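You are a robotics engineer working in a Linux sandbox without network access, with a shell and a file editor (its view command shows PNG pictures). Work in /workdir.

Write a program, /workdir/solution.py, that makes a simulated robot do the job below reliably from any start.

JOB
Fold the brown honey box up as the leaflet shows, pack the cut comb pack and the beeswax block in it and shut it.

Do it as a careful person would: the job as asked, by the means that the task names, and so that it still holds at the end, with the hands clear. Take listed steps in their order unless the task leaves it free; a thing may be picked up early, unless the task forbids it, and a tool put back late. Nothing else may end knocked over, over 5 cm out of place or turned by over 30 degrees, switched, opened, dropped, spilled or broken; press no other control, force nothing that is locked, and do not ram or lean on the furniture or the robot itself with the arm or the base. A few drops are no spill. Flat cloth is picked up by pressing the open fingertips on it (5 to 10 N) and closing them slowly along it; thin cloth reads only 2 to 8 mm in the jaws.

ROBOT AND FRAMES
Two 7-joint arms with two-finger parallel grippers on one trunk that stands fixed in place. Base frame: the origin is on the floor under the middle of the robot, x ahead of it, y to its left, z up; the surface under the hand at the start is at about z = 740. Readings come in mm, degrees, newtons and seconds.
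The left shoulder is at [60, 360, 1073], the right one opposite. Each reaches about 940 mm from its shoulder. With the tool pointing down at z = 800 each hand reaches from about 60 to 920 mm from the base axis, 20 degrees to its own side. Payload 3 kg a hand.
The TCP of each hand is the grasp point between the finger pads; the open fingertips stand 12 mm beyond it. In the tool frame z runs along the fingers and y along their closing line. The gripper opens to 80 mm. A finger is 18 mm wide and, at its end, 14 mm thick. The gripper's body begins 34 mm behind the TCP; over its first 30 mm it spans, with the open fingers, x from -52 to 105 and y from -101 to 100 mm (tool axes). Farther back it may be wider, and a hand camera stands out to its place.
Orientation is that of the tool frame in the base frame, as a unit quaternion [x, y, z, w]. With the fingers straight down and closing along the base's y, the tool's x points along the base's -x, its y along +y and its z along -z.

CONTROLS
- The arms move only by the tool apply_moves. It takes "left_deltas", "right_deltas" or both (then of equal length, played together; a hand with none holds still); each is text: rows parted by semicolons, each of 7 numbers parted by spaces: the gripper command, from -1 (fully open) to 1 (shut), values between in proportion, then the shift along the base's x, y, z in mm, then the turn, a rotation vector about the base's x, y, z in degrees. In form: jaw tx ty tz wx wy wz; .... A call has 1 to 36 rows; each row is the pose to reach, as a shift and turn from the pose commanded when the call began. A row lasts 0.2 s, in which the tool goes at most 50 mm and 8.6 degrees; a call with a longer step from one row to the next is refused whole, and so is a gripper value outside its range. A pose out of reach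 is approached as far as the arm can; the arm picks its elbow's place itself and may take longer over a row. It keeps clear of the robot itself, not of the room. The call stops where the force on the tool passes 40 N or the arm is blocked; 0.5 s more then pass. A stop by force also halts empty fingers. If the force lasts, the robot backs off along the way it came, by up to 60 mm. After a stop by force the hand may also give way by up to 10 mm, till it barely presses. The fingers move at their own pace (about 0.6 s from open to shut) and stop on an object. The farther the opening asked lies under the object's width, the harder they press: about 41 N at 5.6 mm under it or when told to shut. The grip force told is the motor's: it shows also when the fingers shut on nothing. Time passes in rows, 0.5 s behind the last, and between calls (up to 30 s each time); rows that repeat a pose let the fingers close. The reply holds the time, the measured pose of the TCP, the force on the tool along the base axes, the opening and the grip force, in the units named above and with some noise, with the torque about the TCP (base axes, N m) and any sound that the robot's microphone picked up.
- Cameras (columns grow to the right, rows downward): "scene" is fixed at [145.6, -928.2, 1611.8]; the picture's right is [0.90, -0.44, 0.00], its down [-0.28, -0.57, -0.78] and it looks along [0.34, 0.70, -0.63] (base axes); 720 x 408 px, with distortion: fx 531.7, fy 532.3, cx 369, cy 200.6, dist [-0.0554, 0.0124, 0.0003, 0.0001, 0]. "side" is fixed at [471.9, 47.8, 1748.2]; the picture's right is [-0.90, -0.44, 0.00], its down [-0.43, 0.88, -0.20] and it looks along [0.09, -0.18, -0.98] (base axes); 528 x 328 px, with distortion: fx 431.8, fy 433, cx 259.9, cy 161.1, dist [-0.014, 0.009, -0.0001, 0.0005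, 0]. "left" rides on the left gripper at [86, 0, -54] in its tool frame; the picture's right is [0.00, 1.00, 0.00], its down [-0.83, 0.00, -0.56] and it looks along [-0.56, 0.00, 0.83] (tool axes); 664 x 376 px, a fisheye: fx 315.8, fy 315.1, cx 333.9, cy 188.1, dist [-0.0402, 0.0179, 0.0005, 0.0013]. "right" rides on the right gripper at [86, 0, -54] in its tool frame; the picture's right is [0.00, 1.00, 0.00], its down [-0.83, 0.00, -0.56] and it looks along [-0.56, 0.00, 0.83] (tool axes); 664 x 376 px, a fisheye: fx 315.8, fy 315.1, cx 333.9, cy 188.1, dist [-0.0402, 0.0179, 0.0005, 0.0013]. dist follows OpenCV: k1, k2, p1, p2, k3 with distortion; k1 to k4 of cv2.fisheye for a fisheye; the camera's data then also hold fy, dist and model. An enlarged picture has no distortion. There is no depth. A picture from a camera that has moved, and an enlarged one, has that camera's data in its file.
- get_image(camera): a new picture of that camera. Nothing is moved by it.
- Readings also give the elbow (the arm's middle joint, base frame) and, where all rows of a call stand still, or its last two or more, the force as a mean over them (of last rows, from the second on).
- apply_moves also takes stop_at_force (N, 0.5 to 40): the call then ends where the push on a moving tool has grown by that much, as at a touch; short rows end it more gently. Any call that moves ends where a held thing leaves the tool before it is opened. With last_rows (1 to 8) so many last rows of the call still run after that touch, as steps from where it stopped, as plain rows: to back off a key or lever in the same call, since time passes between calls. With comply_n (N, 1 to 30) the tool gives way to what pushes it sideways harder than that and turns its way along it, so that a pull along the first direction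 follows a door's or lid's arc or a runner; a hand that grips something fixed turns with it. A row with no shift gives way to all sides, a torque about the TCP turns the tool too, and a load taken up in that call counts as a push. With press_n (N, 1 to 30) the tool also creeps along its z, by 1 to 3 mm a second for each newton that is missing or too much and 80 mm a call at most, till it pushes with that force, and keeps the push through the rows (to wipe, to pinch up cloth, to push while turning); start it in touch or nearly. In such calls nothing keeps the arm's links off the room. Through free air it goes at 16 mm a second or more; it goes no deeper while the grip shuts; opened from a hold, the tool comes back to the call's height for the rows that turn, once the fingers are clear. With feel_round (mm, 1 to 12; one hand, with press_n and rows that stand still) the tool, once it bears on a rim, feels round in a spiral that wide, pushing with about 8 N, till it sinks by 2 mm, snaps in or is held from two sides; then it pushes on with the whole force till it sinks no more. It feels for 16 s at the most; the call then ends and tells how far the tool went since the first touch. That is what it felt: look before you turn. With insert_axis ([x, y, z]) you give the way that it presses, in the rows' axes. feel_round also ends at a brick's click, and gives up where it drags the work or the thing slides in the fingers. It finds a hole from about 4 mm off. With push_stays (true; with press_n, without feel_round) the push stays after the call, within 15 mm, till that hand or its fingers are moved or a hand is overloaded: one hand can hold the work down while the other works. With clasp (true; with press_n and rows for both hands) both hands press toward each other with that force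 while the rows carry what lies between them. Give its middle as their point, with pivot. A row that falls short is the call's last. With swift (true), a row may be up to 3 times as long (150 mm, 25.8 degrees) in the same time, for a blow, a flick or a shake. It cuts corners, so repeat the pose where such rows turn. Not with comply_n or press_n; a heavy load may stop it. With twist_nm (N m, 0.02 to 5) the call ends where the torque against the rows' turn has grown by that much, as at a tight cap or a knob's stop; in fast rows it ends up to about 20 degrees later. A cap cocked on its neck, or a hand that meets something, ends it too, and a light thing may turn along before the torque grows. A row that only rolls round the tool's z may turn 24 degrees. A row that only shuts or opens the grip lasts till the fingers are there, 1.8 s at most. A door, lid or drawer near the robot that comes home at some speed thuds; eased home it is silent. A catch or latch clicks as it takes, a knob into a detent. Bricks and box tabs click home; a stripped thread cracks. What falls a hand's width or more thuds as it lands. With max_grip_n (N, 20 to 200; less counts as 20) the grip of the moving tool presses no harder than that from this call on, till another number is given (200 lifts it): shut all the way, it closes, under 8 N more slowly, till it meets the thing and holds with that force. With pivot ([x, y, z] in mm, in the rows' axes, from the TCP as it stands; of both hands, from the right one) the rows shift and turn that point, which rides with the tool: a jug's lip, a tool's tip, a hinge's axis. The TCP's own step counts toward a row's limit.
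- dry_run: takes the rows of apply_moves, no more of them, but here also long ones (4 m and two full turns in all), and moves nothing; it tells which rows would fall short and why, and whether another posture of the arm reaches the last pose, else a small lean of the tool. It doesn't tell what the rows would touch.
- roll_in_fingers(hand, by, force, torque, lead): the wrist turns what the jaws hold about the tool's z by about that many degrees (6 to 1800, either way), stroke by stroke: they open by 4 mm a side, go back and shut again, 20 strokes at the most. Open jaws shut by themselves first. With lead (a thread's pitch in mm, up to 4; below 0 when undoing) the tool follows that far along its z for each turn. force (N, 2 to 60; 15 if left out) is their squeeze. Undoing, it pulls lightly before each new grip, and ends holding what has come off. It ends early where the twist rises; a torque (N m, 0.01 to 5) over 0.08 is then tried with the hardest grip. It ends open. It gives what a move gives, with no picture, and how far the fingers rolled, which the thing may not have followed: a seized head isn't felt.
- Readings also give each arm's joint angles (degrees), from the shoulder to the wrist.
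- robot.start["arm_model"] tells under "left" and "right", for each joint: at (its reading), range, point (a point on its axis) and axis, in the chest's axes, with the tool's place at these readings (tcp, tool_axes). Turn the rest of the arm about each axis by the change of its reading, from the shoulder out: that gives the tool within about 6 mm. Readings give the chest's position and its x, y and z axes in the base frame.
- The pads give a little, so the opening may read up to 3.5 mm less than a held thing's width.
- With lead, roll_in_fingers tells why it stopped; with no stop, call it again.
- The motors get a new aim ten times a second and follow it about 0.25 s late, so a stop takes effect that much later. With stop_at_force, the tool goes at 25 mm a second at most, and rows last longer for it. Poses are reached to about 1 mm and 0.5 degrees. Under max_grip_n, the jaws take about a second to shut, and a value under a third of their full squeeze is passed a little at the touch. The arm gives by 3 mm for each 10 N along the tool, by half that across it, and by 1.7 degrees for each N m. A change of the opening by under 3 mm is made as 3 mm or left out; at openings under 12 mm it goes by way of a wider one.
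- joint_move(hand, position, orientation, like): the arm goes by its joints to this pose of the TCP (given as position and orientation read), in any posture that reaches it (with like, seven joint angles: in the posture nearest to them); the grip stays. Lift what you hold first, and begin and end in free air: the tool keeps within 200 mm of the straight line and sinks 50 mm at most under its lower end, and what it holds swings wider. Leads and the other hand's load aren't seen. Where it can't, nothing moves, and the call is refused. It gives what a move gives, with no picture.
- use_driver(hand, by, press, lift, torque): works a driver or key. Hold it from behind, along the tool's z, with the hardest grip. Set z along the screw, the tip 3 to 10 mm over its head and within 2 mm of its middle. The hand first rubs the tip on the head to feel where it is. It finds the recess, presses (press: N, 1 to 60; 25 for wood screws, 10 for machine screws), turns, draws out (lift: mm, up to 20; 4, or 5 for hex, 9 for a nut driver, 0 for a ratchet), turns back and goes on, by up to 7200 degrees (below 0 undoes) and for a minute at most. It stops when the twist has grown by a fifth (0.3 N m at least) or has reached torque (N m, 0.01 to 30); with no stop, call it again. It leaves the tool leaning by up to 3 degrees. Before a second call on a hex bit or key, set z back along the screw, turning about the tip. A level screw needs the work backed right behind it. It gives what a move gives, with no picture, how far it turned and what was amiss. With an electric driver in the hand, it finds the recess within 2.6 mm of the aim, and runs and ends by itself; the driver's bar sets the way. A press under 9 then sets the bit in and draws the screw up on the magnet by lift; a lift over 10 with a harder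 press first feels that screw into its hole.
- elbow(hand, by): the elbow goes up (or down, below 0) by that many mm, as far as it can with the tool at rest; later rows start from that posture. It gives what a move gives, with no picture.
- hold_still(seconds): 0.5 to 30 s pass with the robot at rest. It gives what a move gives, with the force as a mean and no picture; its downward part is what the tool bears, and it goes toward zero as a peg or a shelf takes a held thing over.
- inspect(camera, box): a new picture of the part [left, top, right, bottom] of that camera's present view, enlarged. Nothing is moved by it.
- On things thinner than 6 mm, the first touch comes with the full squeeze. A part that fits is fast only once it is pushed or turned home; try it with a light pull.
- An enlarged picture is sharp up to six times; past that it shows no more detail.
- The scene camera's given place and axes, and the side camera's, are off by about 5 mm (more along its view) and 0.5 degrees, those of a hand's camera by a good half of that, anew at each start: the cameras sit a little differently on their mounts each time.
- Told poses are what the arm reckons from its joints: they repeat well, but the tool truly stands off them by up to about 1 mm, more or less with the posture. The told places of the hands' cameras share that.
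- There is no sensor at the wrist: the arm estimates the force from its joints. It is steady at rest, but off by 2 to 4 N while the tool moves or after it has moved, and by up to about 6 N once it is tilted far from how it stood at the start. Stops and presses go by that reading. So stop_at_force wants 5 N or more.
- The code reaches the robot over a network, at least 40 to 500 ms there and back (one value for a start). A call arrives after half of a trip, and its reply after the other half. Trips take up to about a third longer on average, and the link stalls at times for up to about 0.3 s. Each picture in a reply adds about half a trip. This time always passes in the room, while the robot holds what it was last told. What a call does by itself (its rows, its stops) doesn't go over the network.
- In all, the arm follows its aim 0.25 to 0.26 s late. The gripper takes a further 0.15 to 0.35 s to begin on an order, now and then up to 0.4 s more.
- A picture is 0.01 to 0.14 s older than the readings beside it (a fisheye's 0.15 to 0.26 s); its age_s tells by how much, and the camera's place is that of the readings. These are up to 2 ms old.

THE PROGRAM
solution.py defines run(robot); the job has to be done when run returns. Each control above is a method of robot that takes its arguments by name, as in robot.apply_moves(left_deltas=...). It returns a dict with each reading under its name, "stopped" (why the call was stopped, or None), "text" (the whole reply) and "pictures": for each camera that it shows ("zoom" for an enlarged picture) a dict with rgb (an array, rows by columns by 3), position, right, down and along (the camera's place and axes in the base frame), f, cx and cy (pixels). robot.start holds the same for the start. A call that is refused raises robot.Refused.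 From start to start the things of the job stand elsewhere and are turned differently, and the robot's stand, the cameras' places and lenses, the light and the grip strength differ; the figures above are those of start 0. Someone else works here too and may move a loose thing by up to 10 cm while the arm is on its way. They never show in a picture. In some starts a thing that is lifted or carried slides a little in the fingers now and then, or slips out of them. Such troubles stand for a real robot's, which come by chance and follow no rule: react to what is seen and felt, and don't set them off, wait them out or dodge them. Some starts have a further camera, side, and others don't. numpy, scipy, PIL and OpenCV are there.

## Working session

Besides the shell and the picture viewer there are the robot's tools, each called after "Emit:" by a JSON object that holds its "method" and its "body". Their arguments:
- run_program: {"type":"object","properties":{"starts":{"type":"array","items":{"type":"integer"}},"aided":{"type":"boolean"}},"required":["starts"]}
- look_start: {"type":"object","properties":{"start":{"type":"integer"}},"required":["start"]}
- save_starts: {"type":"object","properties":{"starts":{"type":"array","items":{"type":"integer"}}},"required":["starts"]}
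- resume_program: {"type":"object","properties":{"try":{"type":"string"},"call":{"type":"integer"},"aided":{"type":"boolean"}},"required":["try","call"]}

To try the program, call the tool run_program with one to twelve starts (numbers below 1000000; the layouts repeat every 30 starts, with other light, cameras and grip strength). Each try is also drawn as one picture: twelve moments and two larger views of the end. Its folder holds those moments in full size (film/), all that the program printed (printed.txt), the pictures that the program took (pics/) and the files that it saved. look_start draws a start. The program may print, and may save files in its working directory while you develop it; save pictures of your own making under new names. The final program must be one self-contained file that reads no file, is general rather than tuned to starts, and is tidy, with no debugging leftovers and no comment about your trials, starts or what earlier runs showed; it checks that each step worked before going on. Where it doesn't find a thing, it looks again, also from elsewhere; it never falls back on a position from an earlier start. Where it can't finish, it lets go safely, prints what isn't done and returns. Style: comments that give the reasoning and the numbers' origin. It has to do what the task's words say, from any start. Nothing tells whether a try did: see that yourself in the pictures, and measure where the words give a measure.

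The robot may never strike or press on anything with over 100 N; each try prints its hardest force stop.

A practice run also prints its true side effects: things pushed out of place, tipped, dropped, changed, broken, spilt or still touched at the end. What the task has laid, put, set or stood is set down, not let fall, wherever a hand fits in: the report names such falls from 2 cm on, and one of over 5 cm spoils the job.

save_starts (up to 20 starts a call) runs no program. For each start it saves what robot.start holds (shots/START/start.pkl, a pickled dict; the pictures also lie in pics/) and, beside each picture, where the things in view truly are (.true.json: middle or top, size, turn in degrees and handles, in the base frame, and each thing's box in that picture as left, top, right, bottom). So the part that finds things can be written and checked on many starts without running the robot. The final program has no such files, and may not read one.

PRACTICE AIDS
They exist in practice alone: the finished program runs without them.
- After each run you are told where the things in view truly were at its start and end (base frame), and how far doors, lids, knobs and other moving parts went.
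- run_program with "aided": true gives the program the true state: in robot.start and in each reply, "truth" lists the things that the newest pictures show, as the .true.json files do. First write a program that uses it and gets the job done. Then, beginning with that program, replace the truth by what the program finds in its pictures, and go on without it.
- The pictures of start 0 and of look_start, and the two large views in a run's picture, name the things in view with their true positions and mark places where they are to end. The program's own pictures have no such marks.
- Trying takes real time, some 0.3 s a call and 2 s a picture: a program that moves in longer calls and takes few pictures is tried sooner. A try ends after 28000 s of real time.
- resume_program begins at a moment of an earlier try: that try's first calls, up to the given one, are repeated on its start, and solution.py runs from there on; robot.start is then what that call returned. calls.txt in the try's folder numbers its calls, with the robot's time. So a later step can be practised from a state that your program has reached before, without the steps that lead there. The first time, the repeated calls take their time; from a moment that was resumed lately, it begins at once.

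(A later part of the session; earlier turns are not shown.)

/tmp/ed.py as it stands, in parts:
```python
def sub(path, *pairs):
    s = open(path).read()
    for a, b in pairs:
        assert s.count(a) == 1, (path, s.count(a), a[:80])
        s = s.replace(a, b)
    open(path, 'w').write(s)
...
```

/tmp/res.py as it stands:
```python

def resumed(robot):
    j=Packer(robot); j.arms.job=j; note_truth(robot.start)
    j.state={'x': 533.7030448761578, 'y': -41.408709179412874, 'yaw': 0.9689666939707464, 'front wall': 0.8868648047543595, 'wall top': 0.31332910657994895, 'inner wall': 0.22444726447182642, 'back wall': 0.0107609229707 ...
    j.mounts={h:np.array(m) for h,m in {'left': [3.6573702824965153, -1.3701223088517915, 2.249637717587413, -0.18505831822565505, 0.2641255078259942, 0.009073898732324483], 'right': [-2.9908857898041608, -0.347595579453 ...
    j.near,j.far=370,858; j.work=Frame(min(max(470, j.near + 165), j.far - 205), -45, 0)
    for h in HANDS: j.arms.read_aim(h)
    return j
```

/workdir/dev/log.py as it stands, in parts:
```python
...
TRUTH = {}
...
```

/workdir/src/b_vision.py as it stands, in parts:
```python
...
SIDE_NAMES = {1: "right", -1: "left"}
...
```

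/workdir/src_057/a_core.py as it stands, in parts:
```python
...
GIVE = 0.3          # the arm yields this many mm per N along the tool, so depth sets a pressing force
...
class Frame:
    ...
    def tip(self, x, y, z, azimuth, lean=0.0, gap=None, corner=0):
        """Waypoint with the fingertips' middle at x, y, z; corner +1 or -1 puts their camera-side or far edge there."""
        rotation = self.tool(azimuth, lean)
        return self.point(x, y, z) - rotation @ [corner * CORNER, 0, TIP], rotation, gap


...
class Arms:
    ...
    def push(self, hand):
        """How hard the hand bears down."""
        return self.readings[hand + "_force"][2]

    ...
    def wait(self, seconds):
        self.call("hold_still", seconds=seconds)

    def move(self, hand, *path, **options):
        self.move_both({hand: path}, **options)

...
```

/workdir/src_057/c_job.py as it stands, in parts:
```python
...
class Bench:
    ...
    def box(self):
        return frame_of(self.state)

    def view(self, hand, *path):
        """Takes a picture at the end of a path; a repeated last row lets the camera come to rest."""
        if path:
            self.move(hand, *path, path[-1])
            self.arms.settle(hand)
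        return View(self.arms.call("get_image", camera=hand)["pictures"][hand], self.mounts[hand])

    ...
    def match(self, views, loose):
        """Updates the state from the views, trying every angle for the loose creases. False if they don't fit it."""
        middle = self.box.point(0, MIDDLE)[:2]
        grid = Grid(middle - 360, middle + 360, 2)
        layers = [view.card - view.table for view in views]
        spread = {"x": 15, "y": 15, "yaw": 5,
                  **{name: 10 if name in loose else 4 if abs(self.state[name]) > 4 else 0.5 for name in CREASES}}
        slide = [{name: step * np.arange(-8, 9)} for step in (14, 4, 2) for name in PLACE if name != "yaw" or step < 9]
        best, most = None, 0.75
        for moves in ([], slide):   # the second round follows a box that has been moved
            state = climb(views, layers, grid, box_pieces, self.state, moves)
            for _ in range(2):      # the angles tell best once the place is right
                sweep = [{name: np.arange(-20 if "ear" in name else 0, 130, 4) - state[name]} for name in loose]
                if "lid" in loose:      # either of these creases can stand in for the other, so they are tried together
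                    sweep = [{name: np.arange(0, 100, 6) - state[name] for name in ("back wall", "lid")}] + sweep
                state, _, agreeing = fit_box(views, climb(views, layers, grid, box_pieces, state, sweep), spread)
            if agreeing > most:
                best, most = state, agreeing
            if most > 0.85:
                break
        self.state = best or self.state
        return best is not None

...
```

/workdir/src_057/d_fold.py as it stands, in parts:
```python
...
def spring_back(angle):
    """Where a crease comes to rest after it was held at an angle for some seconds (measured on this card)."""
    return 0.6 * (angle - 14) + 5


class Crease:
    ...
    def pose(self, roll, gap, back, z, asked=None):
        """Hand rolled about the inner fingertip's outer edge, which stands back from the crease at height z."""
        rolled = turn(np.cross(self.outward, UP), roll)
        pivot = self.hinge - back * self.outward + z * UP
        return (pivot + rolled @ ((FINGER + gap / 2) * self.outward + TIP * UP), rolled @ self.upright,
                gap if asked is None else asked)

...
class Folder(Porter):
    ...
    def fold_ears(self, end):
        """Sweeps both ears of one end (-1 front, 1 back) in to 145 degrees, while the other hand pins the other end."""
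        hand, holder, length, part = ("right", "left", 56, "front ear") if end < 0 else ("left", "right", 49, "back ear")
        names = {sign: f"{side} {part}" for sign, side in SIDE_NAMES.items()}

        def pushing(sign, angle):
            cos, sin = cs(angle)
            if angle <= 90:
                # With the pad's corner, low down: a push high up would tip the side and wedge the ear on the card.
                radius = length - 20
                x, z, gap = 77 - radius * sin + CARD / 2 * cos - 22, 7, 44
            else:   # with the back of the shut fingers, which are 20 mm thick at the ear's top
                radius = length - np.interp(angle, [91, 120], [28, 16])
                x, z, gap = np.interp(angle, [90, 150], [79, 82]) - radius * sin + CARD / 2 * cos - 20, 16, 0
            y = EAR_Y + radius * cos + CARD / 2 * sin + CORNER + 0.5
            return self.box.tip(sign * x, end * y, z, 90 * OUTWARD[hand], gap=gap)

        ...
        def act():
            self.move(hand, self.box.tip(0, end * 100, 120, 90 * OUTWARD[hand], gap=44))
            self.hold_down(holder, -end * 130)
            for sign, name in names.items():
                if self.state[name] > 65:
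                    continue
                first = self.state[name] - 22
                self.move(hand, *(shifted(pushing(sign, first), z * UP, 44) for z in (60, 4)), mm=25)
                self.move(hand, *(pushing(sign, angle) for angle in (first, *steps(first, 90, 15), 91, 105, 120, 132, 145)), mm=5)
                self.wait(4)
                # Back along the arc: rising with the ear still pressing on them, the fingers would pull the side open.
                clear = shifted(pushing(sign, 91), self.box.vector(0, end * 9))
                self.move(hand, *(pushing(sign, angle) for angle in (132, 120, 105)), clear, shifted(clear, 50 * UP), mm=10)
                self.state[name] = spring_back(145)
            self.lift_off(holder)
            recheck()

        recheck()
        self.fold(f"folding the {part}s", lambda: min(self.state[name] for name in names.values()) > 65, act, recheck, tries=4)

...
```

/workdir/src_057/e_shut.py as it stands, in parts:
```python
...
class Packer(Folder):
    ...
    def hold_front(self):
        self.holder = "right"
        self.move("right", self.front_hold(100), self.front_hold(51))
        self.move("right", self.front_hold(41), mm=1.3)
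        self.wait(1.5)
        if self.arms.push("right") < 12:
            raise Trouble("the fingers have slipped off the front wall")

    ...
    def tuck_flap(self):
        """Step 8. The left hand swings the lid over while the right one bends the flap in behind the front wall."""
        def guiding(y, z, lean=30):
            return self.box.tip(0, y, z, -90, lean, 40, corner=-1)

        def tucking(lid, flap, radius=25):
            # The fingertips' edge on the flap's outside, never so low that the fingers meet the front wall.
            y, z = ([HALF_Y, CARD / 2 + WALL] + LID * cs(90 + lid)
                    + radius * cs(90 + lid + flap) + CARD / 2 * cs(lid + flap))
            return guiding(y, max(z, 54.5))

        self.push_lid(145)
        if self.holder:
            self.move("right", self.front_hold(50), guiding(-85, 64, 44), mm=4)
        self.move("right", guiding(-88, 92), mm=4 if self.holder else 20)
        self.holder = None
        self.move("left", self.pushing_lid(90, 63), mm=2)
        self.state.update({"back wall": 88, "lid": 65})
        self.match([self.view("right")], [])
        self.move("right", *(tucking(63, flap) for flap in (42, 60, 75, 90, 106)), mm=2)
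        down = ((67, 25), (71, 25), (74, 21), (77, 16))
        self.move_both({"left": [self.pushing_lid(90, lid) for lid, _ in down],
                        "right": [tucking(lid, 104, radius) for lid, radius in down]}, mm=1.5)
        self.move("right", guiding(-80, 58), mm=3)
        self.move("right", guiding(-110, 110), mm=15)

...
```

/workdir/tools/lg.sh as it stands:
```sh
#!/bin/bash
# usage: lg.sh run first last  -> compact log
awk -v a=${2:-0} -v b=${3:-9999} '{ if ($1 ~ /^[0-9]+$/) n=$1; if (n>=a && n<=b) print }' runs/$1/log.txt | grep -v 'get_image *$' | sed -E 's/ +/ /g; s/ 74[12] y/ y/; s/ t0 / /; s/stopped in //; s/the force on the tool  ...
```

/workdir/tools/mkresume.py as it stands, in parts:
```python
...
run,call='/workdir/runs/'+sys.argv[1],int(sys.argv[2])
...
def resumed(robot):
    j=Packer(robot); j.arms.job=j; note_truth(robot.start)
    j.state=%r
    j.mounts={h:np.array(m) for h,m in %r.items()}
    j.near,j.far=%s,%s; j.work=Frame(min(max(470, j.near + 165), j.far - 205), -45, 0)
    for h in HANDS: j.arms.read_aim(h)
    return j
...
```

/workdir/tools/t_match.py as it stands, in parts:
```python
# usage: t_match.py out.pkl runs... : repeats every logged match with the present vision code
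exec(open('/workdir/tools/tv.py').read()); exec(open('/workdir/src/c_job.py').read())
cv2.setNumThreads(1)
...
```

```bash
cd /workdir && cat > /tmp/p.py <<'E'
exec(open('tools/ed.py').read())
sub('src/c_job.py',("best, most = None, 0.75","best, most = None, 0.6"))
sub('src/e_shut.py',
("""        if self.arms.push("right") < 12:
""","""        if self.arms.pose("right")[0][2] - self.arms.aim["right"][0][2] < 8 * GIVE:
"""),
("""        self.state.update({"back wall": 88, "lid": 65})
        self.match([self.view("right")], [])
""","""        self.state.update({"back wall": 88, "lid": 65})
"""))
sub('src/d_fold.py',
("""        names = {sign: f"{side} {part}" for sign, side in SIDE_NAMES.items()}
""","""        names = {sign: f"{side} {part}" for sign, side in SIDE_NAMES.items()}
        swept = set()

        def folded(name):   # an ear over flat card hardly shows, so the picture alone does not count
            return name in swept and self.state[name] > 65
"""),
("""                if self.state[name] > 65:
                    continue
                first = self.state[name] - 22
""","""                if folded(name):
                    continue
                first = min(self.state[name], -10) - 22
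"""),
("""                self.state[name] = spring_back(145)
""","""                self.state[name] = spring_back(145)
                swept.add(name)
"""),
("lambda: min(self.state[name] for name in names.values()) > 65, act","lambda: all(map(folded, names.values())), act"))
E
python3 /tmp/p.py; grep -n "click" runs/057_start47/log.txt | cut -c1-60; tools/lg.sh 057_start47 316 345 150; cat exp/e33.py; cat tools/mkresume.py
```

```text
343:312  667.3 lock_front:1093 box 476 -39 742 y-0.4 t0 LF23
316 674.1 lift_off:659 box 475 -38 y-0.4 L(-40.8 159.4 63.1)(39.2 159.7 63.3) g80.0 f0.1 F(1 -0 -2) 
317 676.3 rest:523 box 475 -38 y-0.4 L(-97.5 367.6 228.9)(-17.5 367.9 229.1) g80.0 f0.0 F(0 -0 -0) [ 12 -26 -7 159 -4 46 -82] [ 57 16 -23 138 15 28 22
318 679.5 rest:523 box 475 -38 y-0.4 R(-37.9 -292.3 229.5)(-68.3 -292.4 229.5) g30.4 f0.1 F(0 -0 -0) [ 12 -26 -7 159 -4 46 -82] [ 42 -32 -39 158 -26 5
319 681.1 rest:530 box 475 -38 y-0.4 joint_move [ 12 -26 -7 159 -4 46 -82] [ 13 -26 -9 159 -6 47 -81]
320 684.3 view:514 box 475 -38 y-0.4 R(12.0 18.3 205.5)(12.4 -61.4 205.3) g79.7 f0.0 F(-1 -2 0) 
322 689.1 view:514 box 475 -38 y-0.4 R(6.1 -59.0 205.1)(-25.8 14.1 205.1) g79.7 f0.0 F(-0 -0 0) 
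323 690.5 view:514 box 475 -38 y-0.4 R(-12.3 -61.2 205.2)(-12.7 18.4 205.0) g79.7 f0.1 F(-1 -1 1) 
 SEE 475.8 -38.6 y0.0 err(0.8 -0.6 0.4) fw=88/89 wt=82/79 iw=98/100 rs=90/89 rfe=83/90 rbe=79/79 ls=89/89 lfe=83/90 lbe=82/80 ag 1.00 1.00 True
325 694.4 rest:523 box 475 -38 y-0.4 R(-13.5 -292.1 230.2)(-93.2 -292.7 230.0) g79.7 f0.1 F(0 0 -0) [ 12 -26 -7 159 -4 46 -82] [ 30 -28 -26 159 -16 48
326 696.9 view:514 box 475 -38 y-0.4 L(-109.0 192.7 165.1)(-29.0 193.2 164.8) g80.0 f0.0 F(0 -1 0) 
 SEE 475.6 -39.0 y-0.3 err(0.6 -1.0 0.0) fw=87/89 wt=82/79 iw=98/100 rs=93/89 rfe=83/90 rbe=79/79 ls=90/89 lfe=83/90 lbe=82/80 ag 1.02 1.03 True
328 699.7 bite:817 box 475 -38 y-0.4 L(57.5 171.5 10.6)(112.4 171.6 6.3) g55.0 f0.0 F(1 -1 -0) 
329 701.4 bite:818 box 475 -38 y-0.4 L(57.3 171.4 5.2)(111.9 171.5 1.1) g54.7 f0.1 F(-0 -0 2) 
330 703.2 bite:820 box 475 -39 y0.4 L(51.0 172.3 5.1)(106.3 171.8 1.0) g55.4 f1.6 F(4 -0 2) rlw=0 
331 705.2 bite:822 box 473 -39 y0.0 L(51.5 172.0 2.2)(107.2 171.4 0.2) g55.7 f1.8 F(-5 5 22) rlw=1 
332 706.0 bite:824 box 473 -39 y0.0 L(51.5 172.0 2.2)(107.2 171.4 0.2) g55.7 f1.8 F(-5 6 22) 
333 707.3 bite:826 box 474 -39 y0.4 L(52.4 171.6 2.2)(107.1 170.6 0.2) g54.7 f6.9 F(-4 5 22) 
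334 712.9 bite:826 box 474 -39 y0.4 L(52.9 171.6 2.5)(106.7 170.9 0.5) g53.8 f12.3 F(-3 3 22) 
335 716.7 stroke:847 box 474 -39 y0.4 L(52.4 171.4 5.9)(98.1 170.7 23.4) g49.0 f5.5 F(0 2 18) rlw=43 
336 717.8 stroke:848 box 474 -39 y0.4 LF18 hold_still 
337 719.7 stroke:853 box 472 -39 y0.5 L(55.0 171.7 16.6)(98.2 170.9 33.7) g46.4 f0.0 F(-1 0 -1) rlw=19 
338 721.9 stroke:854 box 472 -39 y0.5 L(39.5 172.1 110.5)(119.5 170.8 110.3) g80.0 f0.2 F(1 -0 0) 
339 723.5 view:514 box 472 -39 y0.5 L(-102.1 195.4 164.7)(-22.1 194.6 164.8) g80.0 f0.0 F(1 -2 0) 
 SEE 472.5 -39.9 y0.3 err(0.5 -0.9 -0.2) fw=89/89 wt=82/79 iw=98/100 rs=92/89 rfe=83/90 rbe=79/79 rlw=17/19 ls=90/89 lfe=83/90 lbe=82/80 ag 0.99 0.99 
341 725.9 bite:817 box 472 -39 y0.5 L(46.1 170.5 10.5)(111.8 170.2 5.9) g65.9 f0.1 F(1 -1 -0) 
342 727.7 bite:818 box 472 -39 y0.5 L(46.0 170.8 4.9)(111.5 170.5 0.8) g65.6 f0.0 F(0 -1 3) 
343 729.5 bite:820 box 472 -39 y0.7 L(38.3 171.0 4.6)(104.8 170.4 0.6) g66.6 f1.3 F(5 -1 3) 
344 731.3 bite:822 box 472 -40 y1.1 L(39.0 171.8 2.5)(105.6 170.7 1.5) g66.6 f1.0 F(-1 3 19) rlw=20 
345 732.2 bite:824 box 472 -40 y1.1 L(39.2 171.7 2.5)(105.7 170.7 1.1) g66.6 f1.3 F(-2 4 24) 
def run(robot):
    j=resumed(robot)
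    try:
        j.fold_sides(); j.fold_ears(1); j.fold_ears(-1); j.fold_front()
    except Trouble as e: print(e)
"""usage: mkresume.py RUN CALL  -> prints dev code that rebuilds the job's state at that call"""
import sys,pickle,re,numpy as np
run,call='/workdir/runs/'+sys.argv[1],int(sys.argv[2])
f=open(run+'/looks.pkl','rb'); last=None
try:
    while 1:
        x=pickle.load(f)
        if x[0]<=call: last=x
except EOFError: pass
near,far=re.search(r'near far (\S+) (\S+)',open(run+'/log.txt').read()).groups()
print('''
def resumed(robot):
    j=Packer(robot); j.arms.job=j; note_truth(robot.start)
    j.state=%r
    j.mounts={h:np.array(m) for h,m in %r.items()}
    j.near,j.far=%s,%s; j.work=Frame(min(max(470, j.near + 165), j.far - 205), -45, 0)
    for h in HANDS: j.arms.read_aim(h)
    return j
'''%({k:float(v) for k,v in last[3].items()},{h:[float(v) for v in m] for h,m in last[4].items()},near,far))
```

```bash
cd /workdir && tools/lg.sh 057_start45 170 200 190; echo; tools/lg.sh 057_start44 318 330 190; echo;  tools/lg.sh 057_start42 90 100 190
```

```text
170 340.7 rest:523 box 504 -45 y1.1 L(-116.5 377.2 229.9)(-36.6 375.5 230.1) g79.9 f0.1 F(-1 -0 1) [ 33 -29 -30 158 -19 49 -71] [ 31 -28 -28 158 -17 48 -72]
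171 342.1 rest:530 box 504 -45 y1.1 joint_move [ 14 -26 -9 159 -6 47 -81] [ 31 -28 -28 158 -17 48 -72]
172 345.1 act:1006 box 504 -45 y1.1 L(-22.1 101.0 120.0)(21.9 101.0 120.0) g44.0 f0.2 F(0 1 1) 
173 347.4 hold_down:655 box 504 -45 y1.1 R(38.5 -128.5 5.9)(-41.4 -128.2 5.9) g79.9 f0.0 F(-1 -1 1) 
174 349.8 hold_down:656 box 504 -45 y1.1 R(38.9 -129.1 2.8)(-41.0 -128.8 2.8) g79.9 f0.6 F(-6 -4 22) 
175 351.8 act:1012 box 504 -45 y1.1 L(49.9 91.9 11.3)(93.9 92.0 11.3) g44.0 f0.1 F(0 2 1) RF23 
176 358.6 act:1013 box 504 -45 y0.7 L(40.4 43.1 16.2)(40.4 43.1 16.2) g0.0 f33.0 F(-1 2 2) RF22 rbe=138 rs=77 
177 363.2 act:1014 box 504 -45 y0.7 RF22 hold_still rbe=137 rs=76 
178 365.8 act:1017 box 504 -45 y0.7 L(36.9 79.2 66.0)(36.9 79.2 66.0) g0.0 f33.3 F(1 0 2) RF21 rbe=79 iw=1 
179 368.0 act:1012 box 504 -45 y0.7 L(-95.8 91.7 10.9)(-52.1 91.8 10.7) g43.7 f0.1 F(-0 2 0) RF22 iw=0 
180 373.1 act:1013 box 505 -58 y3.5 L(-29.1 85.5 11.6)(-29.1 85.5 11.6) g0.0 f32.6 F(1 0 1) ls=84 lbe=70 STOP row 23 (right hand):  at 40 N (the readin
181 377.1 draw_out:633 box 507 -69 y4.6 L(-28.2 97.0 81.5)(-28.2 97.0 81.5) g0.0 f32.8 F(1 0 0) ls=78 lbe=42 
182 378.1 draw_out:635 box 507 -69 y4.6 L(-29.2 96.8 161.5)(-29.2 96.8 161.5) g0.0 f32.3 F(1 1 1) 
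183 380.8 rest:523 box 507 -69 y4.6 L(-55.3 404.7 229.8)(-55.3 404.7 229.8) g0.0 f32.3 F(1 3 0) [ 7 -26 -2 159 -1 47 -84] [ 39 29 -13 137 24 16 -86]
184 384.6 draw_out:633 box 507 -69 y4.6 R(30.4 -107.2 72.2)(-49.3 -102.1 72.2) g79.9 f0.1 F(-0 -0 -1) 
185 385.6 draw_out:635 box 507 -69 y4.6 R(30.2 -106.9 152.1)(-49.5 -101.8 152.1) g79.9 f0.0 F(1 -0 -2) 
186 387.5 rest:523 box 507 -69 y4.6 R(-67.6 -256.9 229.3)(-147.2 -250.0 229.5) g79.9 f0.0 F(1 -1 -0) [ 7 -26 -2 159 -1 47 -84] [ 34 -29 -31 158 -19 49 -71]
187 389.0 rest:530 box 507 -69 y4.6 joint_move [ 7 -26 -2 159 -1 47 -84] [ 13 -26 -9 159 -6 46 -81]
188 392.2 view:514 box 507 -69 y4.6 L(13.4 73.3 204.8)(8.3 -6.0 204.5) g79.5 f0.1 F(0 1 1) 
190 397.0 view:514 box 507 -69 y4.6 L(-29.7 0.7 204.5)(6.6 71.5 204.9) g79.5 f0.1 F(1 1 -0) 
191 398.4 view:514 box 507 -69 y4.6 L(-17.1 -3.8 204.6)(-12.2 75.5 204.6) g79.5 f0.1 F(2 2 0) 
 SEE 506.8 -67.9 y4.8 err(-0.1 1.1 0.2) rs=77/76 rfe=-11/-11 rbe=79/79 ls=79/78 lfe=-11/-11 lbe=41/42 ag 0.96 0.99 True
193 402.5 rest:523 box 507 -69 y4.6 L(-94.7 407.4 229.7)(-15.5 401.2 229.9) g79.5 f0.1 F(1 1 1) [ 28 -28 -25 159 -15 48 -74] [ 14 -26 -9 159 -6 46 -81]
194 405.5 slide:883 box 507 -69 y4.6 R(118.2 1.6 15.2)(38.3 1.4 15.2) g79.9 f0.0 F(-0 -1 1) 
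195 406.9 slide:884 box 507 -69 y4.6 R(118.0 1.4 10.1)(38.1 1.2 10.1) g79.9 f0.0 F(0 -0 1) 
196 412.4 slide:885 box 509 -69 y5.0 R(77.3 1.0 10.2)(74.7 1.0 10.2) g2.6 f22.5 F(0 -0 1) rs=90 
197 413.4 slide:888 box 509 -69 743 y5.0 t1 R(77.4 0.7 12.7)(74.8 0.7 12.7) g2.6 f22.1 F(-0 1 -1) rs=89 
198 414.4 slide:890 box 489 -46 743 y0.4 t1 R(77.4 0.7 13.5)(74.8 0.7 13.5) g2.6 f22.1 F(0 -1 -0) 
199 416.1 slide:892 box 489 -46 y0.4 R(115.8 0.4 13.1)(36.3 0.8 13.3) g79.5 f0.0 F(0 -1 0) rs=86 
200 417.3 slide:893 box 489 -46 y0.4 R(116.0 0.3 102.4)(36.5 0.7 102.6) g79.5 f0.1 F(1 0 0) 

318 713.4 bite:817 box 475 -40 y0.0 L(56.6 172.0 10.4)(111.2 172.4 6.1) g54.8 f0.1 F(0 1 -0) 
319 715.3 bite:818 box 475 -40 y0.0 L(56.8 172.1 5.1)(111.2 172.5 1.2) g54.5 f0.0 F(-2 1 3) 
320 717.2 bite:820 box 474 -41 y0.7 L(51.5 172.5 4.9)(106.4 172.3 1.0) g55.0 f1.4 F(4 0 2) rlw=0 
321 719.3 bite:822 box 474 -41 y1.1 L(52.8 171.6 2.5)(108.0 171.1 0.7) g55.2 f2.1 F(-5 5 20) 
322 720.2 bite:824 box 474 -41 y1.1 L(52.8 171.6 2.4)(108.0 171.1 0.6) g55.2 f2.3 F(-6 6 25) 
323 721.6 bite:826 box 474 -41 y0.7 L(52.5 171.8 2.4)(106.7 171.4 0.6) g54.2 f9.1 F(-3 5 24) 
324 724.2 stroke:847 box 474 -42 y0.7 L(53.3 172.2 5.1)(100.5 171.8 13.7) g48.0 f0.1 F(0 0 4) rlw=1 STOP row 10 (left hand):  at 40 N 
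325 728.5 draw_out:633 box 472 -42 y1.5 L(33.5 172.5 70.2)(105.2 170.9 83.6) g73.0 f0.1 F(1 -0 -2) 
326 729.6 draw_out:635 box 472 -42 y1.5 L(33.5 172.5 149.7)(105.2 170.9 162.9) g73.0 f0.2 F(-1 0 -2) 
327 731.9 rest:523 box 472 -42 y1.5 L(-78.9 374.2 228.2)(-5.9 372.7 228.8) g73.0 f0.0 F(0 -0 -1) [ 18 -26 -14 160 -9 46 -78] [ 29 -28 -26 159 -16 48 -73]
328 733.8 view:514 box 472 -42 y1.5 L(-100.0 198.1 163.2)(-20.0 196.6 163.5) g80.0 f0.1 F(0 2 -3) 
 SEE 472.7 -42.6 y1.8 err(0.7 -0.6 0.3) fw=87/89 wt=82/79 iw=98/100 rs=93/89 rfe=82/90 rbe=78/78 ls=89/89 lfe=86/90 lbe=83/79 ag 0.95 1.04 True
330 736.8 bite:817 box 472 -42 y1.5 L(56.7 171.9 10.8)(111.5 172.2 6.6) g55.0 f0.1 F(-1 1 -0) 

 90 169.3 bite:817 box 403 76 y-68.2 R(-50.9 0.8 11.3)(-118.7 0.9 6.7) g68.0 f0.1 F(-0 1 1) 
 91 171.2 bite:818 box 403 76 y-68.2 R(-50.8 0.8 5.2)(-118.4 0.9 0.8) g67.8 f0.1 F(1 -1 3) 
 92 173.0 bite:820 box 403 76 y-68.2 R(-42.5 0.3 4.9)(-110.9 0.5 0.9) g68.5 f1.5 F(-3 0 4) 
 93 174.8 bite:822 box 404 76 y-68.1 R(-41.7 0.1 2.7)(-110.0 0.5 1.7) g68.3 f1.2 F(1 -6 19) 
 94 175.8 bite:824 box 404 76 y-68.2 R(-41.6 0.1 2.6)(-110.1 0.4 1.4) g68.5 f1.1 F(1 -7 21) 
 95 177.1 bite:826 box 404 76 y-68.2 R(-42.0 0.4 2.4)(-107.6 0.7 0.8) g65.6 f2.4 F(4 -7 22) 
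 96 178.4 bite:826 box 404 77 y-68.5 R(-41.5 0.2 2.5)(-104.5 0.1 1.3) g63.0 f3.1 F(5 -7 24) 
 97 179.4 bite:826 box 405 75 y-67.7 R(-43.5 0.1 3.0)(-105.7 0.8 1.4) g62.2 f0.0 F(-1 -3 7) ls=36 STOP row 1 (right hand):  at 40 N 
 98 181.0 rest:523 box 405 76 y-68.1 L(-244.9 71.5 230.7)(-214.9 145.7 230.5) g80.0 f0.0 F(-2 2 -2) ls=35 [ 14 -26 -9 159 -6 47 -81] [ 32 43 25 112 -35 32 59]
 99 184.8 draw_out:633 box 406 74 y-68.1 R(-38.7 0.2 72.3)(-118.7 0.7 71.7) g80.0 f0.0 F(-1 -1 -1) 
100 185.9 draw_out:635 box 406 74 y-68.1 R(-38.1 0.2 151.8)(-118.1 0.7 151.2) g80.0 f0.0 F(-1 0 -1) 
```

```bash
cd /workdir && python3 tools/mkresume.py 057_start47 325 > /tmp/res.py && cat > exp/e34.py <<'E'
def run(robot):
    j=resumed(robot); box=j.box
    def show(tag):
        j.arms.call("get_image", camera="scene"); print(tag,[(n,TRUTH[n]['now']) for n in ('wall top','inner wall','front wall','left side','right side')], j.arms.push('right'))
    try:
        show('before')
        for y in (-55.5,):
            j.move("right", box.tip(0, y, 100, -90, 0, 68), box.tip(0, y, 51, -90, 0, 68))
            for z in (44, 41, 39, 37.5):
                j.move("right", box.tip(0, y, z, -90, 0, 68), mm=1); j.wait(1); show(z)
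                if j.arms.push('right')>28: break
            j.wait(10); show('held')
            j.move("right", box.tip(0, y, 60, -90, 0, 68), mm=3); j.wait(3); show('released')
    except Trouble as e: print(e)
E
./mkd /tmp/res.py exp/e34.py
```

```text
(no output)
```

Emit:
{"method": "resume_program", "body": {"try": "057_start47", "call": 325, "aided": true}}

```text
start 47: the program crashed; ended at 695 s after 1 calls; force stops 0; side effects: none; picture: runs/058_start47/film.png
truly, at the start (base frame, mm): brown honey box middle [425.0, 59.0, 741.0], turned -109.0 degrees; cut comb pack middle [515.0, 274.0, 750.0], turned 113.0 degrees; brown honey box inside top [427.0, 59.0, 743.0], turned -109.0 degrees; beeswax block middle [466.0, -137.0, 748.0], turned -133.0 degrees; brown honey box left front ear middle [377.0, 180.0, 741.0], turned to -0.0 degrees (shut 90.0, open 0.0); brown honey box left side middle [458.0, 152.0, 741.0], turned to 0.0 degrees (shut 90.0, open 0.0); brown honey box left back ear middle [535.0, 124.0, 741.0], turned to 0.0 degrees (shut 90.0, open 0.0); brown honey box right lid wing middle [550.0, -78.0, 741.0], turned to 0.0 degrees (shut 90.0, open 0.0); brown honey box right back ear middle [470.0, -61.0, 741.0], turned to 0.0 degrees (shut 90.0, open 0.0); brown honey box lid flap middle [646.0, -19.0, 741.0], turned to 0.0 degrees (shut 90.0, open 0.0); brown honey box lid middle [577.0, 6.0, 741.0], turned to -0.0 degrees (shut 90.0, open 0.0); brown honey box front wall middle [346.0, 87.0, 741.0], turned to -0.0 degrees (shut 90.0, open 0.0); brown honey box wall top middle [323.0, 95.0, 741.0], turned to -0.0 degrees (shut 90.0, open 0.0); brown honey box left lid wing middle [609.0, 87.0, 741.0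], turned to 0.0 degrees (shut 90.0, open 0.0); brown honey box inner wall middle [300.0, 103.0, 741.0], turned to 0.0 degrees (shut 90.0, open 0.0); leaflet middle [778.0, 160.0, 873.0], turned -76.0 degrees
truly, at the end (base frame, mm): brown honey box middle [475.0, -38.0, 742.0], turned 0.0 degrees; cut comb pack middle [406.0, -400.0, 750.0], turned 90.0 degrees; brown honey box inside top [475.0, -37.0, 743.0], turned 0.0 degrees; beeswax block middle [536.0, -399.0, 748.0], turned -91.0 degrees; brown honey box lid flap middle [476.0, 196.0, 742.0], turned to 0.1 degrees (shut 90.0, open 0.0); brown honey box wall top middle [475.0, -97.0, 785.0], turned to 78.9 degrees (shut 90.0, open 0.0); brown honey box left lid wing middle [388.0, 126.0, 742.0], turned to 0.4 degrees (shut 90.0, open 0.0); brown honey box left front ear middle [425.0, -97.0, 764.0], turned to 89.5 degrees (shut 90.0, open 0.0); brown honey box lid middle [476.0, 123.0, 742.0], turned to 0.0 degrees (shut 90.0, open 0.0); brown honey box front wall middle [475.0, -100.0, 763.0], turned to 89.4 degrees (shut 90.0, open 0.0); brown honey box inner wall middle [475.0, -93.0, 765.0], turned to 99.9 degrees (shut 90.0, open 0.0); brown honey box right front ear middle [525.0, -97.0, 764.0], turned to 89.5 degrees (shut 90.0, open 0.0); brown honey box right lid wing middle [564.0, 125.0, 742.0], turned to 0.7 degrees (shut 90.0, open 0.0); brown honey box left side middle [398.0, -38.0, 763.0], turned to 88.7 degrees (shut 90.0, open 0.0); brown honey box left back ear middle [423.0, 24.0, 763.0], turned to 79.7 degrees (shut 90.0, open 0.0); brown honey box back wall middle [476.0, 45.0, 742.0], turned to -0.0 degrees (shut 90.0, open 0.0)
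truly, parts that move: brown honey box left front ear turns from 90 (shut) to 0 (open) degrees: -0 at the start, -28.7 to 152.4 on the way, 89.5 at the end; brown honey box left side turns from 90 (shut) to 0 (open) degrees: 0 at the start, 0 to 148.8 on the way, 88.7 at the end; brown honey box left back ear turns from 90 (shut) to 0 (open) degrees: 0 at the start, -29.3 to 143.7 on the way, 79.7 at the end; brown honey box right lid wing turns from 90 (shut) to 0 (open) degrees: 0 at the start, 0 to 0.7 on the way, 0.7 at the end; brown honey box right back ear turns from 90 (shut) to 0 (open) degrees: 0 at the start, -24.2 to 143.2 on the way, 79 at the end; brown honey box lid flap turns from 90 (shut) to 0 (open) degrees: 0 at the start, 0 to 0.1 on the way, 0.1 at the end; brown honey box lid turns from 90 (shut) to 0 (open) degrees: -0 at the start, -0.1 to 0.8 on the way, 0 at the end; brown honey box front wall turns from 90 (shut) to 0 (open) degrees: -0 at the start, -0.1 to 96.6 on the way, 89.4 at the end
Traceback (most recent call last):
  File "solution.py", line 1495, in run
    show('before')
    ~~~~^^^^^^^^^^
  File "solution.py", line 1493, in show
    j.arms.call("get_image", camera="scene"); print(tag,[(n,TRUTH[n]['now']) for n in ('wall top','inner wall','front wall','left side','right side')], j.arms.push('right'))
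                                                            ~~~~~^^^
KeyError: 'right side'
```

```bash
cd /workdir && sed -i "s/TRUTH\[n\]\['now'\]/TRUTH.get(n,{}).get('now')/" exp/e34.py && ./mkd /tmp/res.py exp/e34.py
```

```text
(no output)
```

Emit:
{"method": "resume_program", "body": {"try": "057_start47", "call": 325, "aided": true}}

```text
start 47: the program ran to its end; ended at 725 s after 19 calls; force stops 0; side effects: none; picture: runs/059_start47/film.png
truly, at the start (base frame, mm): brown honey box middle [425.0, 59.0, 741.0], turned -109.0 degrees; cut comb pack middle [515.0, 274.0, 750.0], turned 113.0 degrees; brown honey box inside top [427.0, 59.0, 743.0], turned -109.0 degrees; beeswax block middle [466.0, -137.0, 748.0], turned -133.0 degrees; brown honey box left front ear middle [377.0, 180.0, 741.0], turned to -0.0 degrees (shut 90.0, open 0.0); brown honey box left side middle [458.0, 152.0, 741.0], turned to 0.0 degrees (shut 90.0, open 0.0); brown honey box left back ear middle [535.0, 124.0, 741.0], turned to 0.0 degrees (shut 90.0, open 0.0); brown honey box right lid wing middle [550.0, -78.0, 741.0], turned to 0.0 degrees (shut 90.0, open 0.0); brown honey box right back ear middle [470.0, -61.0, 741.0], turned to 0.0 degrees (shut 90.0, open 0.0); brown honey box lid flap middle [646.0, -19.0, 741.0], turned to 0.0 degrees (shut 90.0, open 0.0); brown honey box lid middle [577.0, 6.0, 741.0], turned to -0.0 degrees (shut 90.0, open 0.0); brown honey box front wall middle [346.0, 87.0, 741.0], turned to -0.0 degrees (shut 90.0, open 0.0); brown honey box wall top middle [323.0, 95.0, 741.0], turned to -0.0 degrees (shut 90.0, open 0.0); brown honey box left lid wing middle [609.0, 87.0, 741.0], turned to 0.0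 degrees (shut 90.0, open 0.0); brown honey box inner wall middle [300.0, 103.0, 741.0], turned to 0.0 degrees (shut 90.0, open 0.0); leaflet middle [778.0, 160.0, 873.0], turned -76.0 degrees
truly, at the end (base frame, mm): brown honey box middle [476.0, -38.0, 741.0], turned 0.0 degrees; cut comb pack middle [406.0, -400.0, 750.0], turned 90.0 degrees; brown honey box inside top [476.0, -36.0, 743.0], turned 0.0 degrees; beeswax block middle [536.0, -399.0, 748.0], turned -91.0 degrees; brown honey box wall top middle [476.0, -96.0, 785.0], turned to 82.0 degrees (shut 90.0, open 0.0); brown honey box inner wall middle [476.0, -92.0, 764.0], turned to 96.9 degrees (shut 90.0, open 0.0); brown honey box front wall middle [476.0, -100.0, 763.0], turned to 89.4 degrees (shut 90.0, open 0.0); brown honey box right side middle [553.0, -38.0, 763.0], turned to 88.8 degrees (shut 90.0, open 0.0); brown honey box left side middle [399.0, -38.0, 763.0], turned to 88.8 degrees (shut 90.0, open 0.0); brown honey box left back ear middle [423.0, 25.0, 763.0], turned to 79.7 degrees (shut 90.0, open 0.0); brown honey box right back ear middle [529.0, 25.0, 763.0], turned to 79.0 degrees (shut 90.0, open 0.0); brown honey box back wall middle [476.0, 46.0, 742.0], turned to 0.0 degrees (shut 90.0, open 0.0); brown honey box lid middle [476.0, 124.0, 742.0], turned to -0.0 degrees (shut 90.0, open 0.0); brown honey box right lid wing middle [564.0, 126.0, 742.0], turned to 0.7 degrees (shut 90.0, open 0.0); brown honey box left lid wing middle [389.0, 126.0, 742.0], turned to 0.4 degrees (shut 90.0, open 0.0); brown honey box lid flap middle [476.0, 197.0, 742.0], turned to 0.1 degrees (shut 90.0, open 0.0)
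truly, parts that move: brown honey box left front ear turns from 90 (shut) to 0 (open) degrees: -0 at the start, -0 to -0 on the way, -0 at the end; brown honey box left side turns from 90 (shut) to 0 (open) degrees: 0 at the start, 0 to 88.8 on the way, 88.8 at the end; brown honey box left back ear turns from 90 (shut) to 0 (open) degrees: 0 at the start, 0 to 79.7 on the way, 79.7 at the end; brown honey box right lid wing turns from 90 (shut) to 0 (open) degrees: 0 at the start, 0 to 0.7 on the way, 0.7 at the end; brown honey box right back ear turns from 90 (shut) to 0 (open) degrees: 0 at the start, 0 to 79 on the way, 79 at the end; brown honey box lid flap turns from 90 (shut) to 0 (open) degrees: 0 at the start, 0 to 0.1 on the way, 0.1 at the end; brown honey box lid turns from 90 (shut) to 0 (open) degrees: -0 at the start, -0 to -0 on the way, -0 at the end; brown honey box front wall turns from 90 (shut) to 0 (open) degrees: -0 at the start, -0 to 90.6 on the way, 89.4 at the end
before [('wall top', 78.9), ('inner wall', 99.9), ('front wall', 89.4), ('left side', 88.7), ('right side', 88.7)] -0.2
44 [('wall top', 79.0), ('inner wall', 99.9), ('front wall', 90.2), ('left side', 88.7), ('right side', 88.7)] 7.8
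41 [('wall top', 79.2), ('inner wall', 99.7), ('front wall', 90.6), ('left side', 88.7), ('right side', 88.7)] 12.2
39 [('wall top', 79.2), ('inner wall', 99.7), ('front wall', 90.6), ('left side', 88.7), ('right side', 88.7)] 17.1
37.5 [('wall top', 80.9), ('inner wall', 98.1), ('front wall', 90.6), ('left side', 88.8), ('right side', 88.8)] 21.5
held [('wall top', 82.6), ('inner wall', 97.5), ('front wall', 90.6), ('left side', 88.8), ('right side', 88.8)] 20.6
released [('wall top', 82.0), ('inner wall', 96.9), ('front wall', 89.4), ('left side', 88.8), ('right side', 88.8)] -0.3
```

```bash
cd /workdir && sed -i "s/(44, 41, 39, 37.5)/(38, 36, 34.5, 33.5)/; s/j.wait(10); show('held')/j.wait(3); show('held'); j.wait(6); show('held')/" exp/e34.py && ./mkd /tmp/res.py exp/e34.py
```

```text
(no output)
```

Emit:
{"method": "resume_program", "body": {"try": "057_start47", "call": 325, "aided": true}}

```text
start 47: the program ran to its end; ended at 726 s after 21 calls; force stops 0; side effects: none; picture: runs/060_start47/film.png
truly, at the start (base frame, mm): brown honey box middle [425.0, 59.0, 741.0], turned -109.0 degrees; cut comb pack middle [515.0, 274.0, 750.0], turned 113.0 degrees; brown honey box inside top [427.0, 59.0, 743.0], turned -109.0 degrees; beeswax block middle [466.0, -137.0, 748.0], turned -133.0 degrees; brown honey box left front ear middle [377.0, 180.0, 741.0], turned to -0.0 degrees (shut 90.0, open 0.0); brown honey box left side middle [458.0, 152.0, 741.0], turned to 0.0 degrees (shut 90.0, open 0.0); brown honey box left back ear middle [535.0, 124.0, 741.0], turned to 0.0 degrees (shut 90.0, open 0.0); brown honey box right lid wing middle [550.0, -78.0, 741.0], turned to 0.0 degrees (shut 90.0, open 0.0); brown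 honey box right back ear middle [470.0, -61.0, 741.0], turned to 0.0 degrees (shut 90.0, open 0.0); brown honey box lid flap middle [646.0, -19.0, 741.0], turned to 0.0 degrees (shut 90.0, open 0.0); brown honey box lid middle [577.0, 6.0, 741.0], turned to -0.0 degrees (shut 90.0, open 0.0); brown honey box front wall middle [346.0, 87.0, 741.0], turned to -0.0 degrees (shut 90.0, open 0.0); brown honey box wall top middle [323.0, 95.0, 741.0], turned to -0.0 degrees (shut 90.0, open 0.0); brown honey box left lid wing middle [609.0, 87.0, 741.0], turned to 0.0 degrees (shut 90.0, open 0.0); brown honey box inner wall middle [300.0, 103.0, 741.0], turned to 0.0 degrees (shut 90.0, open 0.0); leaflet middle [778.0, 160.0, 873.0], turned -76.0 degrees
truly, at the end (base frame, mm): brown honey box middle [477.0, -38.0, 742.0], turned 0.0 degrees; cut comb pack middle [406.0, -400.0, 750.0], turned 90.0 degrees; brown honey box inside top [477.0, -36.0, 743.0], turned 0.0 degrees; beeswax block middle [536.0, -399.0, 748.0], turned -91.0 degrees; brown honey box wall top middle [476.0, -96.0, 785.0], turned to 86.8 degrees (shut 90.0, open 0.0); brown honey box inner wall middle [477.0, -92.0, 764.0], turned to 92.2 degrees (shut 90.0, open 0.0); brown honey box front wall middle [476.0, -99.0, 763.0], turned to 89.3 degrees (shut 90.0, open 0.0); brown honey box left side middle [400.0, -37.0, 763.0], turned to 89.1 degrees (shut 90.0, open 0.0); brown honey box right side middle [553.0, -38.0, 763.0], turned to 89.1 degrees (shut 90.0, open 0.0); brown honey box left back ear middle [424.0, 25.0, 763.0], turned to 79.7 degrees (shut 90.0, open 0.0); brown honey box right back ear middle [530.0, 25.0, 763.0], turned to 79.0 degrees (shut 90.0, open 0.0); brown honey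 box back wall middle [477.0, 46.0, 742.0], turned to -0.0 degrees (shut 90.0, open 0.0); brown honey box lid middle [477.0, 124.0, 742.0], turned to -0.0 degrees (shut 90.0, open 0.0); brown honey box left lid wing middle [389.0, 127.0, 742.0], turned to 0.4 degrees (shut 90.0, open 0.0); brown honey box right lid wing middle [565.0, 126.0, 742.0], turned to 0.7 degrees (shut 90.0, open 0.0); brown honey box lid flap middle [477.0, 197.0, 742.0], turned to 0.1 degrees (shut 90.0, open 0.0)
truly, parts that move: brown honey box left front ear turns from 90 (shut) to 0 (open) degrees: -0 at the start, -0 to -0 on the way, -0 at the end; brown honey box left side turns from 90 (shut) to 0 (open) degrees: 0 at the start, 0 to 89.1 on the way, 89.1 at the end; brown honey box left back ear turns from 90 (shut) to 0 (open) degrees: 0 at the start, 0 to 79.7 on the way, 79.7 at the end; brown honey box right lid wing turns from 90 (shut) to 0 (open) degrees: 0 at the start, 0 to 0.7 on the way, 0.7 at the end; brown honey box right back ear turns from 90 (shut) to 0 (open) degrees: 0 at the start, 0 to 79 on the way, 79 at the end; brown honey box lid flap turns from 90 (shut) to 0 (open) degrees: 0 at the start, 0 to 0.1 on the way, 0.1 at the end; brown honey box lid turns from 90 (shut) to 0 (open) degrees: -0 at the start, -0 to -0 on the way, -0 at the end; brown honey box front wall turns from 90 (shut) to 0 (open) degrees: -0 at the start, -0 to 90.7 on the way, 89.3 at the end
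before [('wall top', 78.9), ('inner wall', 99.9), ('front wall', 89.4), ('left side', 88.7), ('right side', 88.7)] -0.2
38 [('wall top', 79.3), ('inner wall', 99.6), ('front wall', 90.6), ('left side', 88.7), ('right side', 88.7)] 19.4
36 [('wall top', 85.3), ('inner wall', 95.2), ('front wall', 90.7), ('left side', 88.9), ('right side', 88.9)] 24.6
34.5 [('wall top', 87.0), ('inner wall', 93.4), ('front wall', 90.7), ('left side', 89.0), ('right side', 89.0)] 26.8
33.5 [('wall top', 88.1), ('inner wall', 92.4), ('front wall', 90.7), ('left side', 89.1), ('right side', 89.1)] 29.3
held [('wall top', 88.3), ('inner wall', 92.2), ('front wall', 90.7), ('left side', 89.1), ('right side', 89.1)] 29.0
held [('wall top', 88.4), ('inner wall', 92.1), ('front wall', 90.7), ('left side', 89.1), ('right side', 89.1)] 28.4
released [('wall top', 86.8), ('inner wall', 92.2), ('front wall', 89.3), ('left side', 89.1), ('right side', 89.1)] -0.9
```

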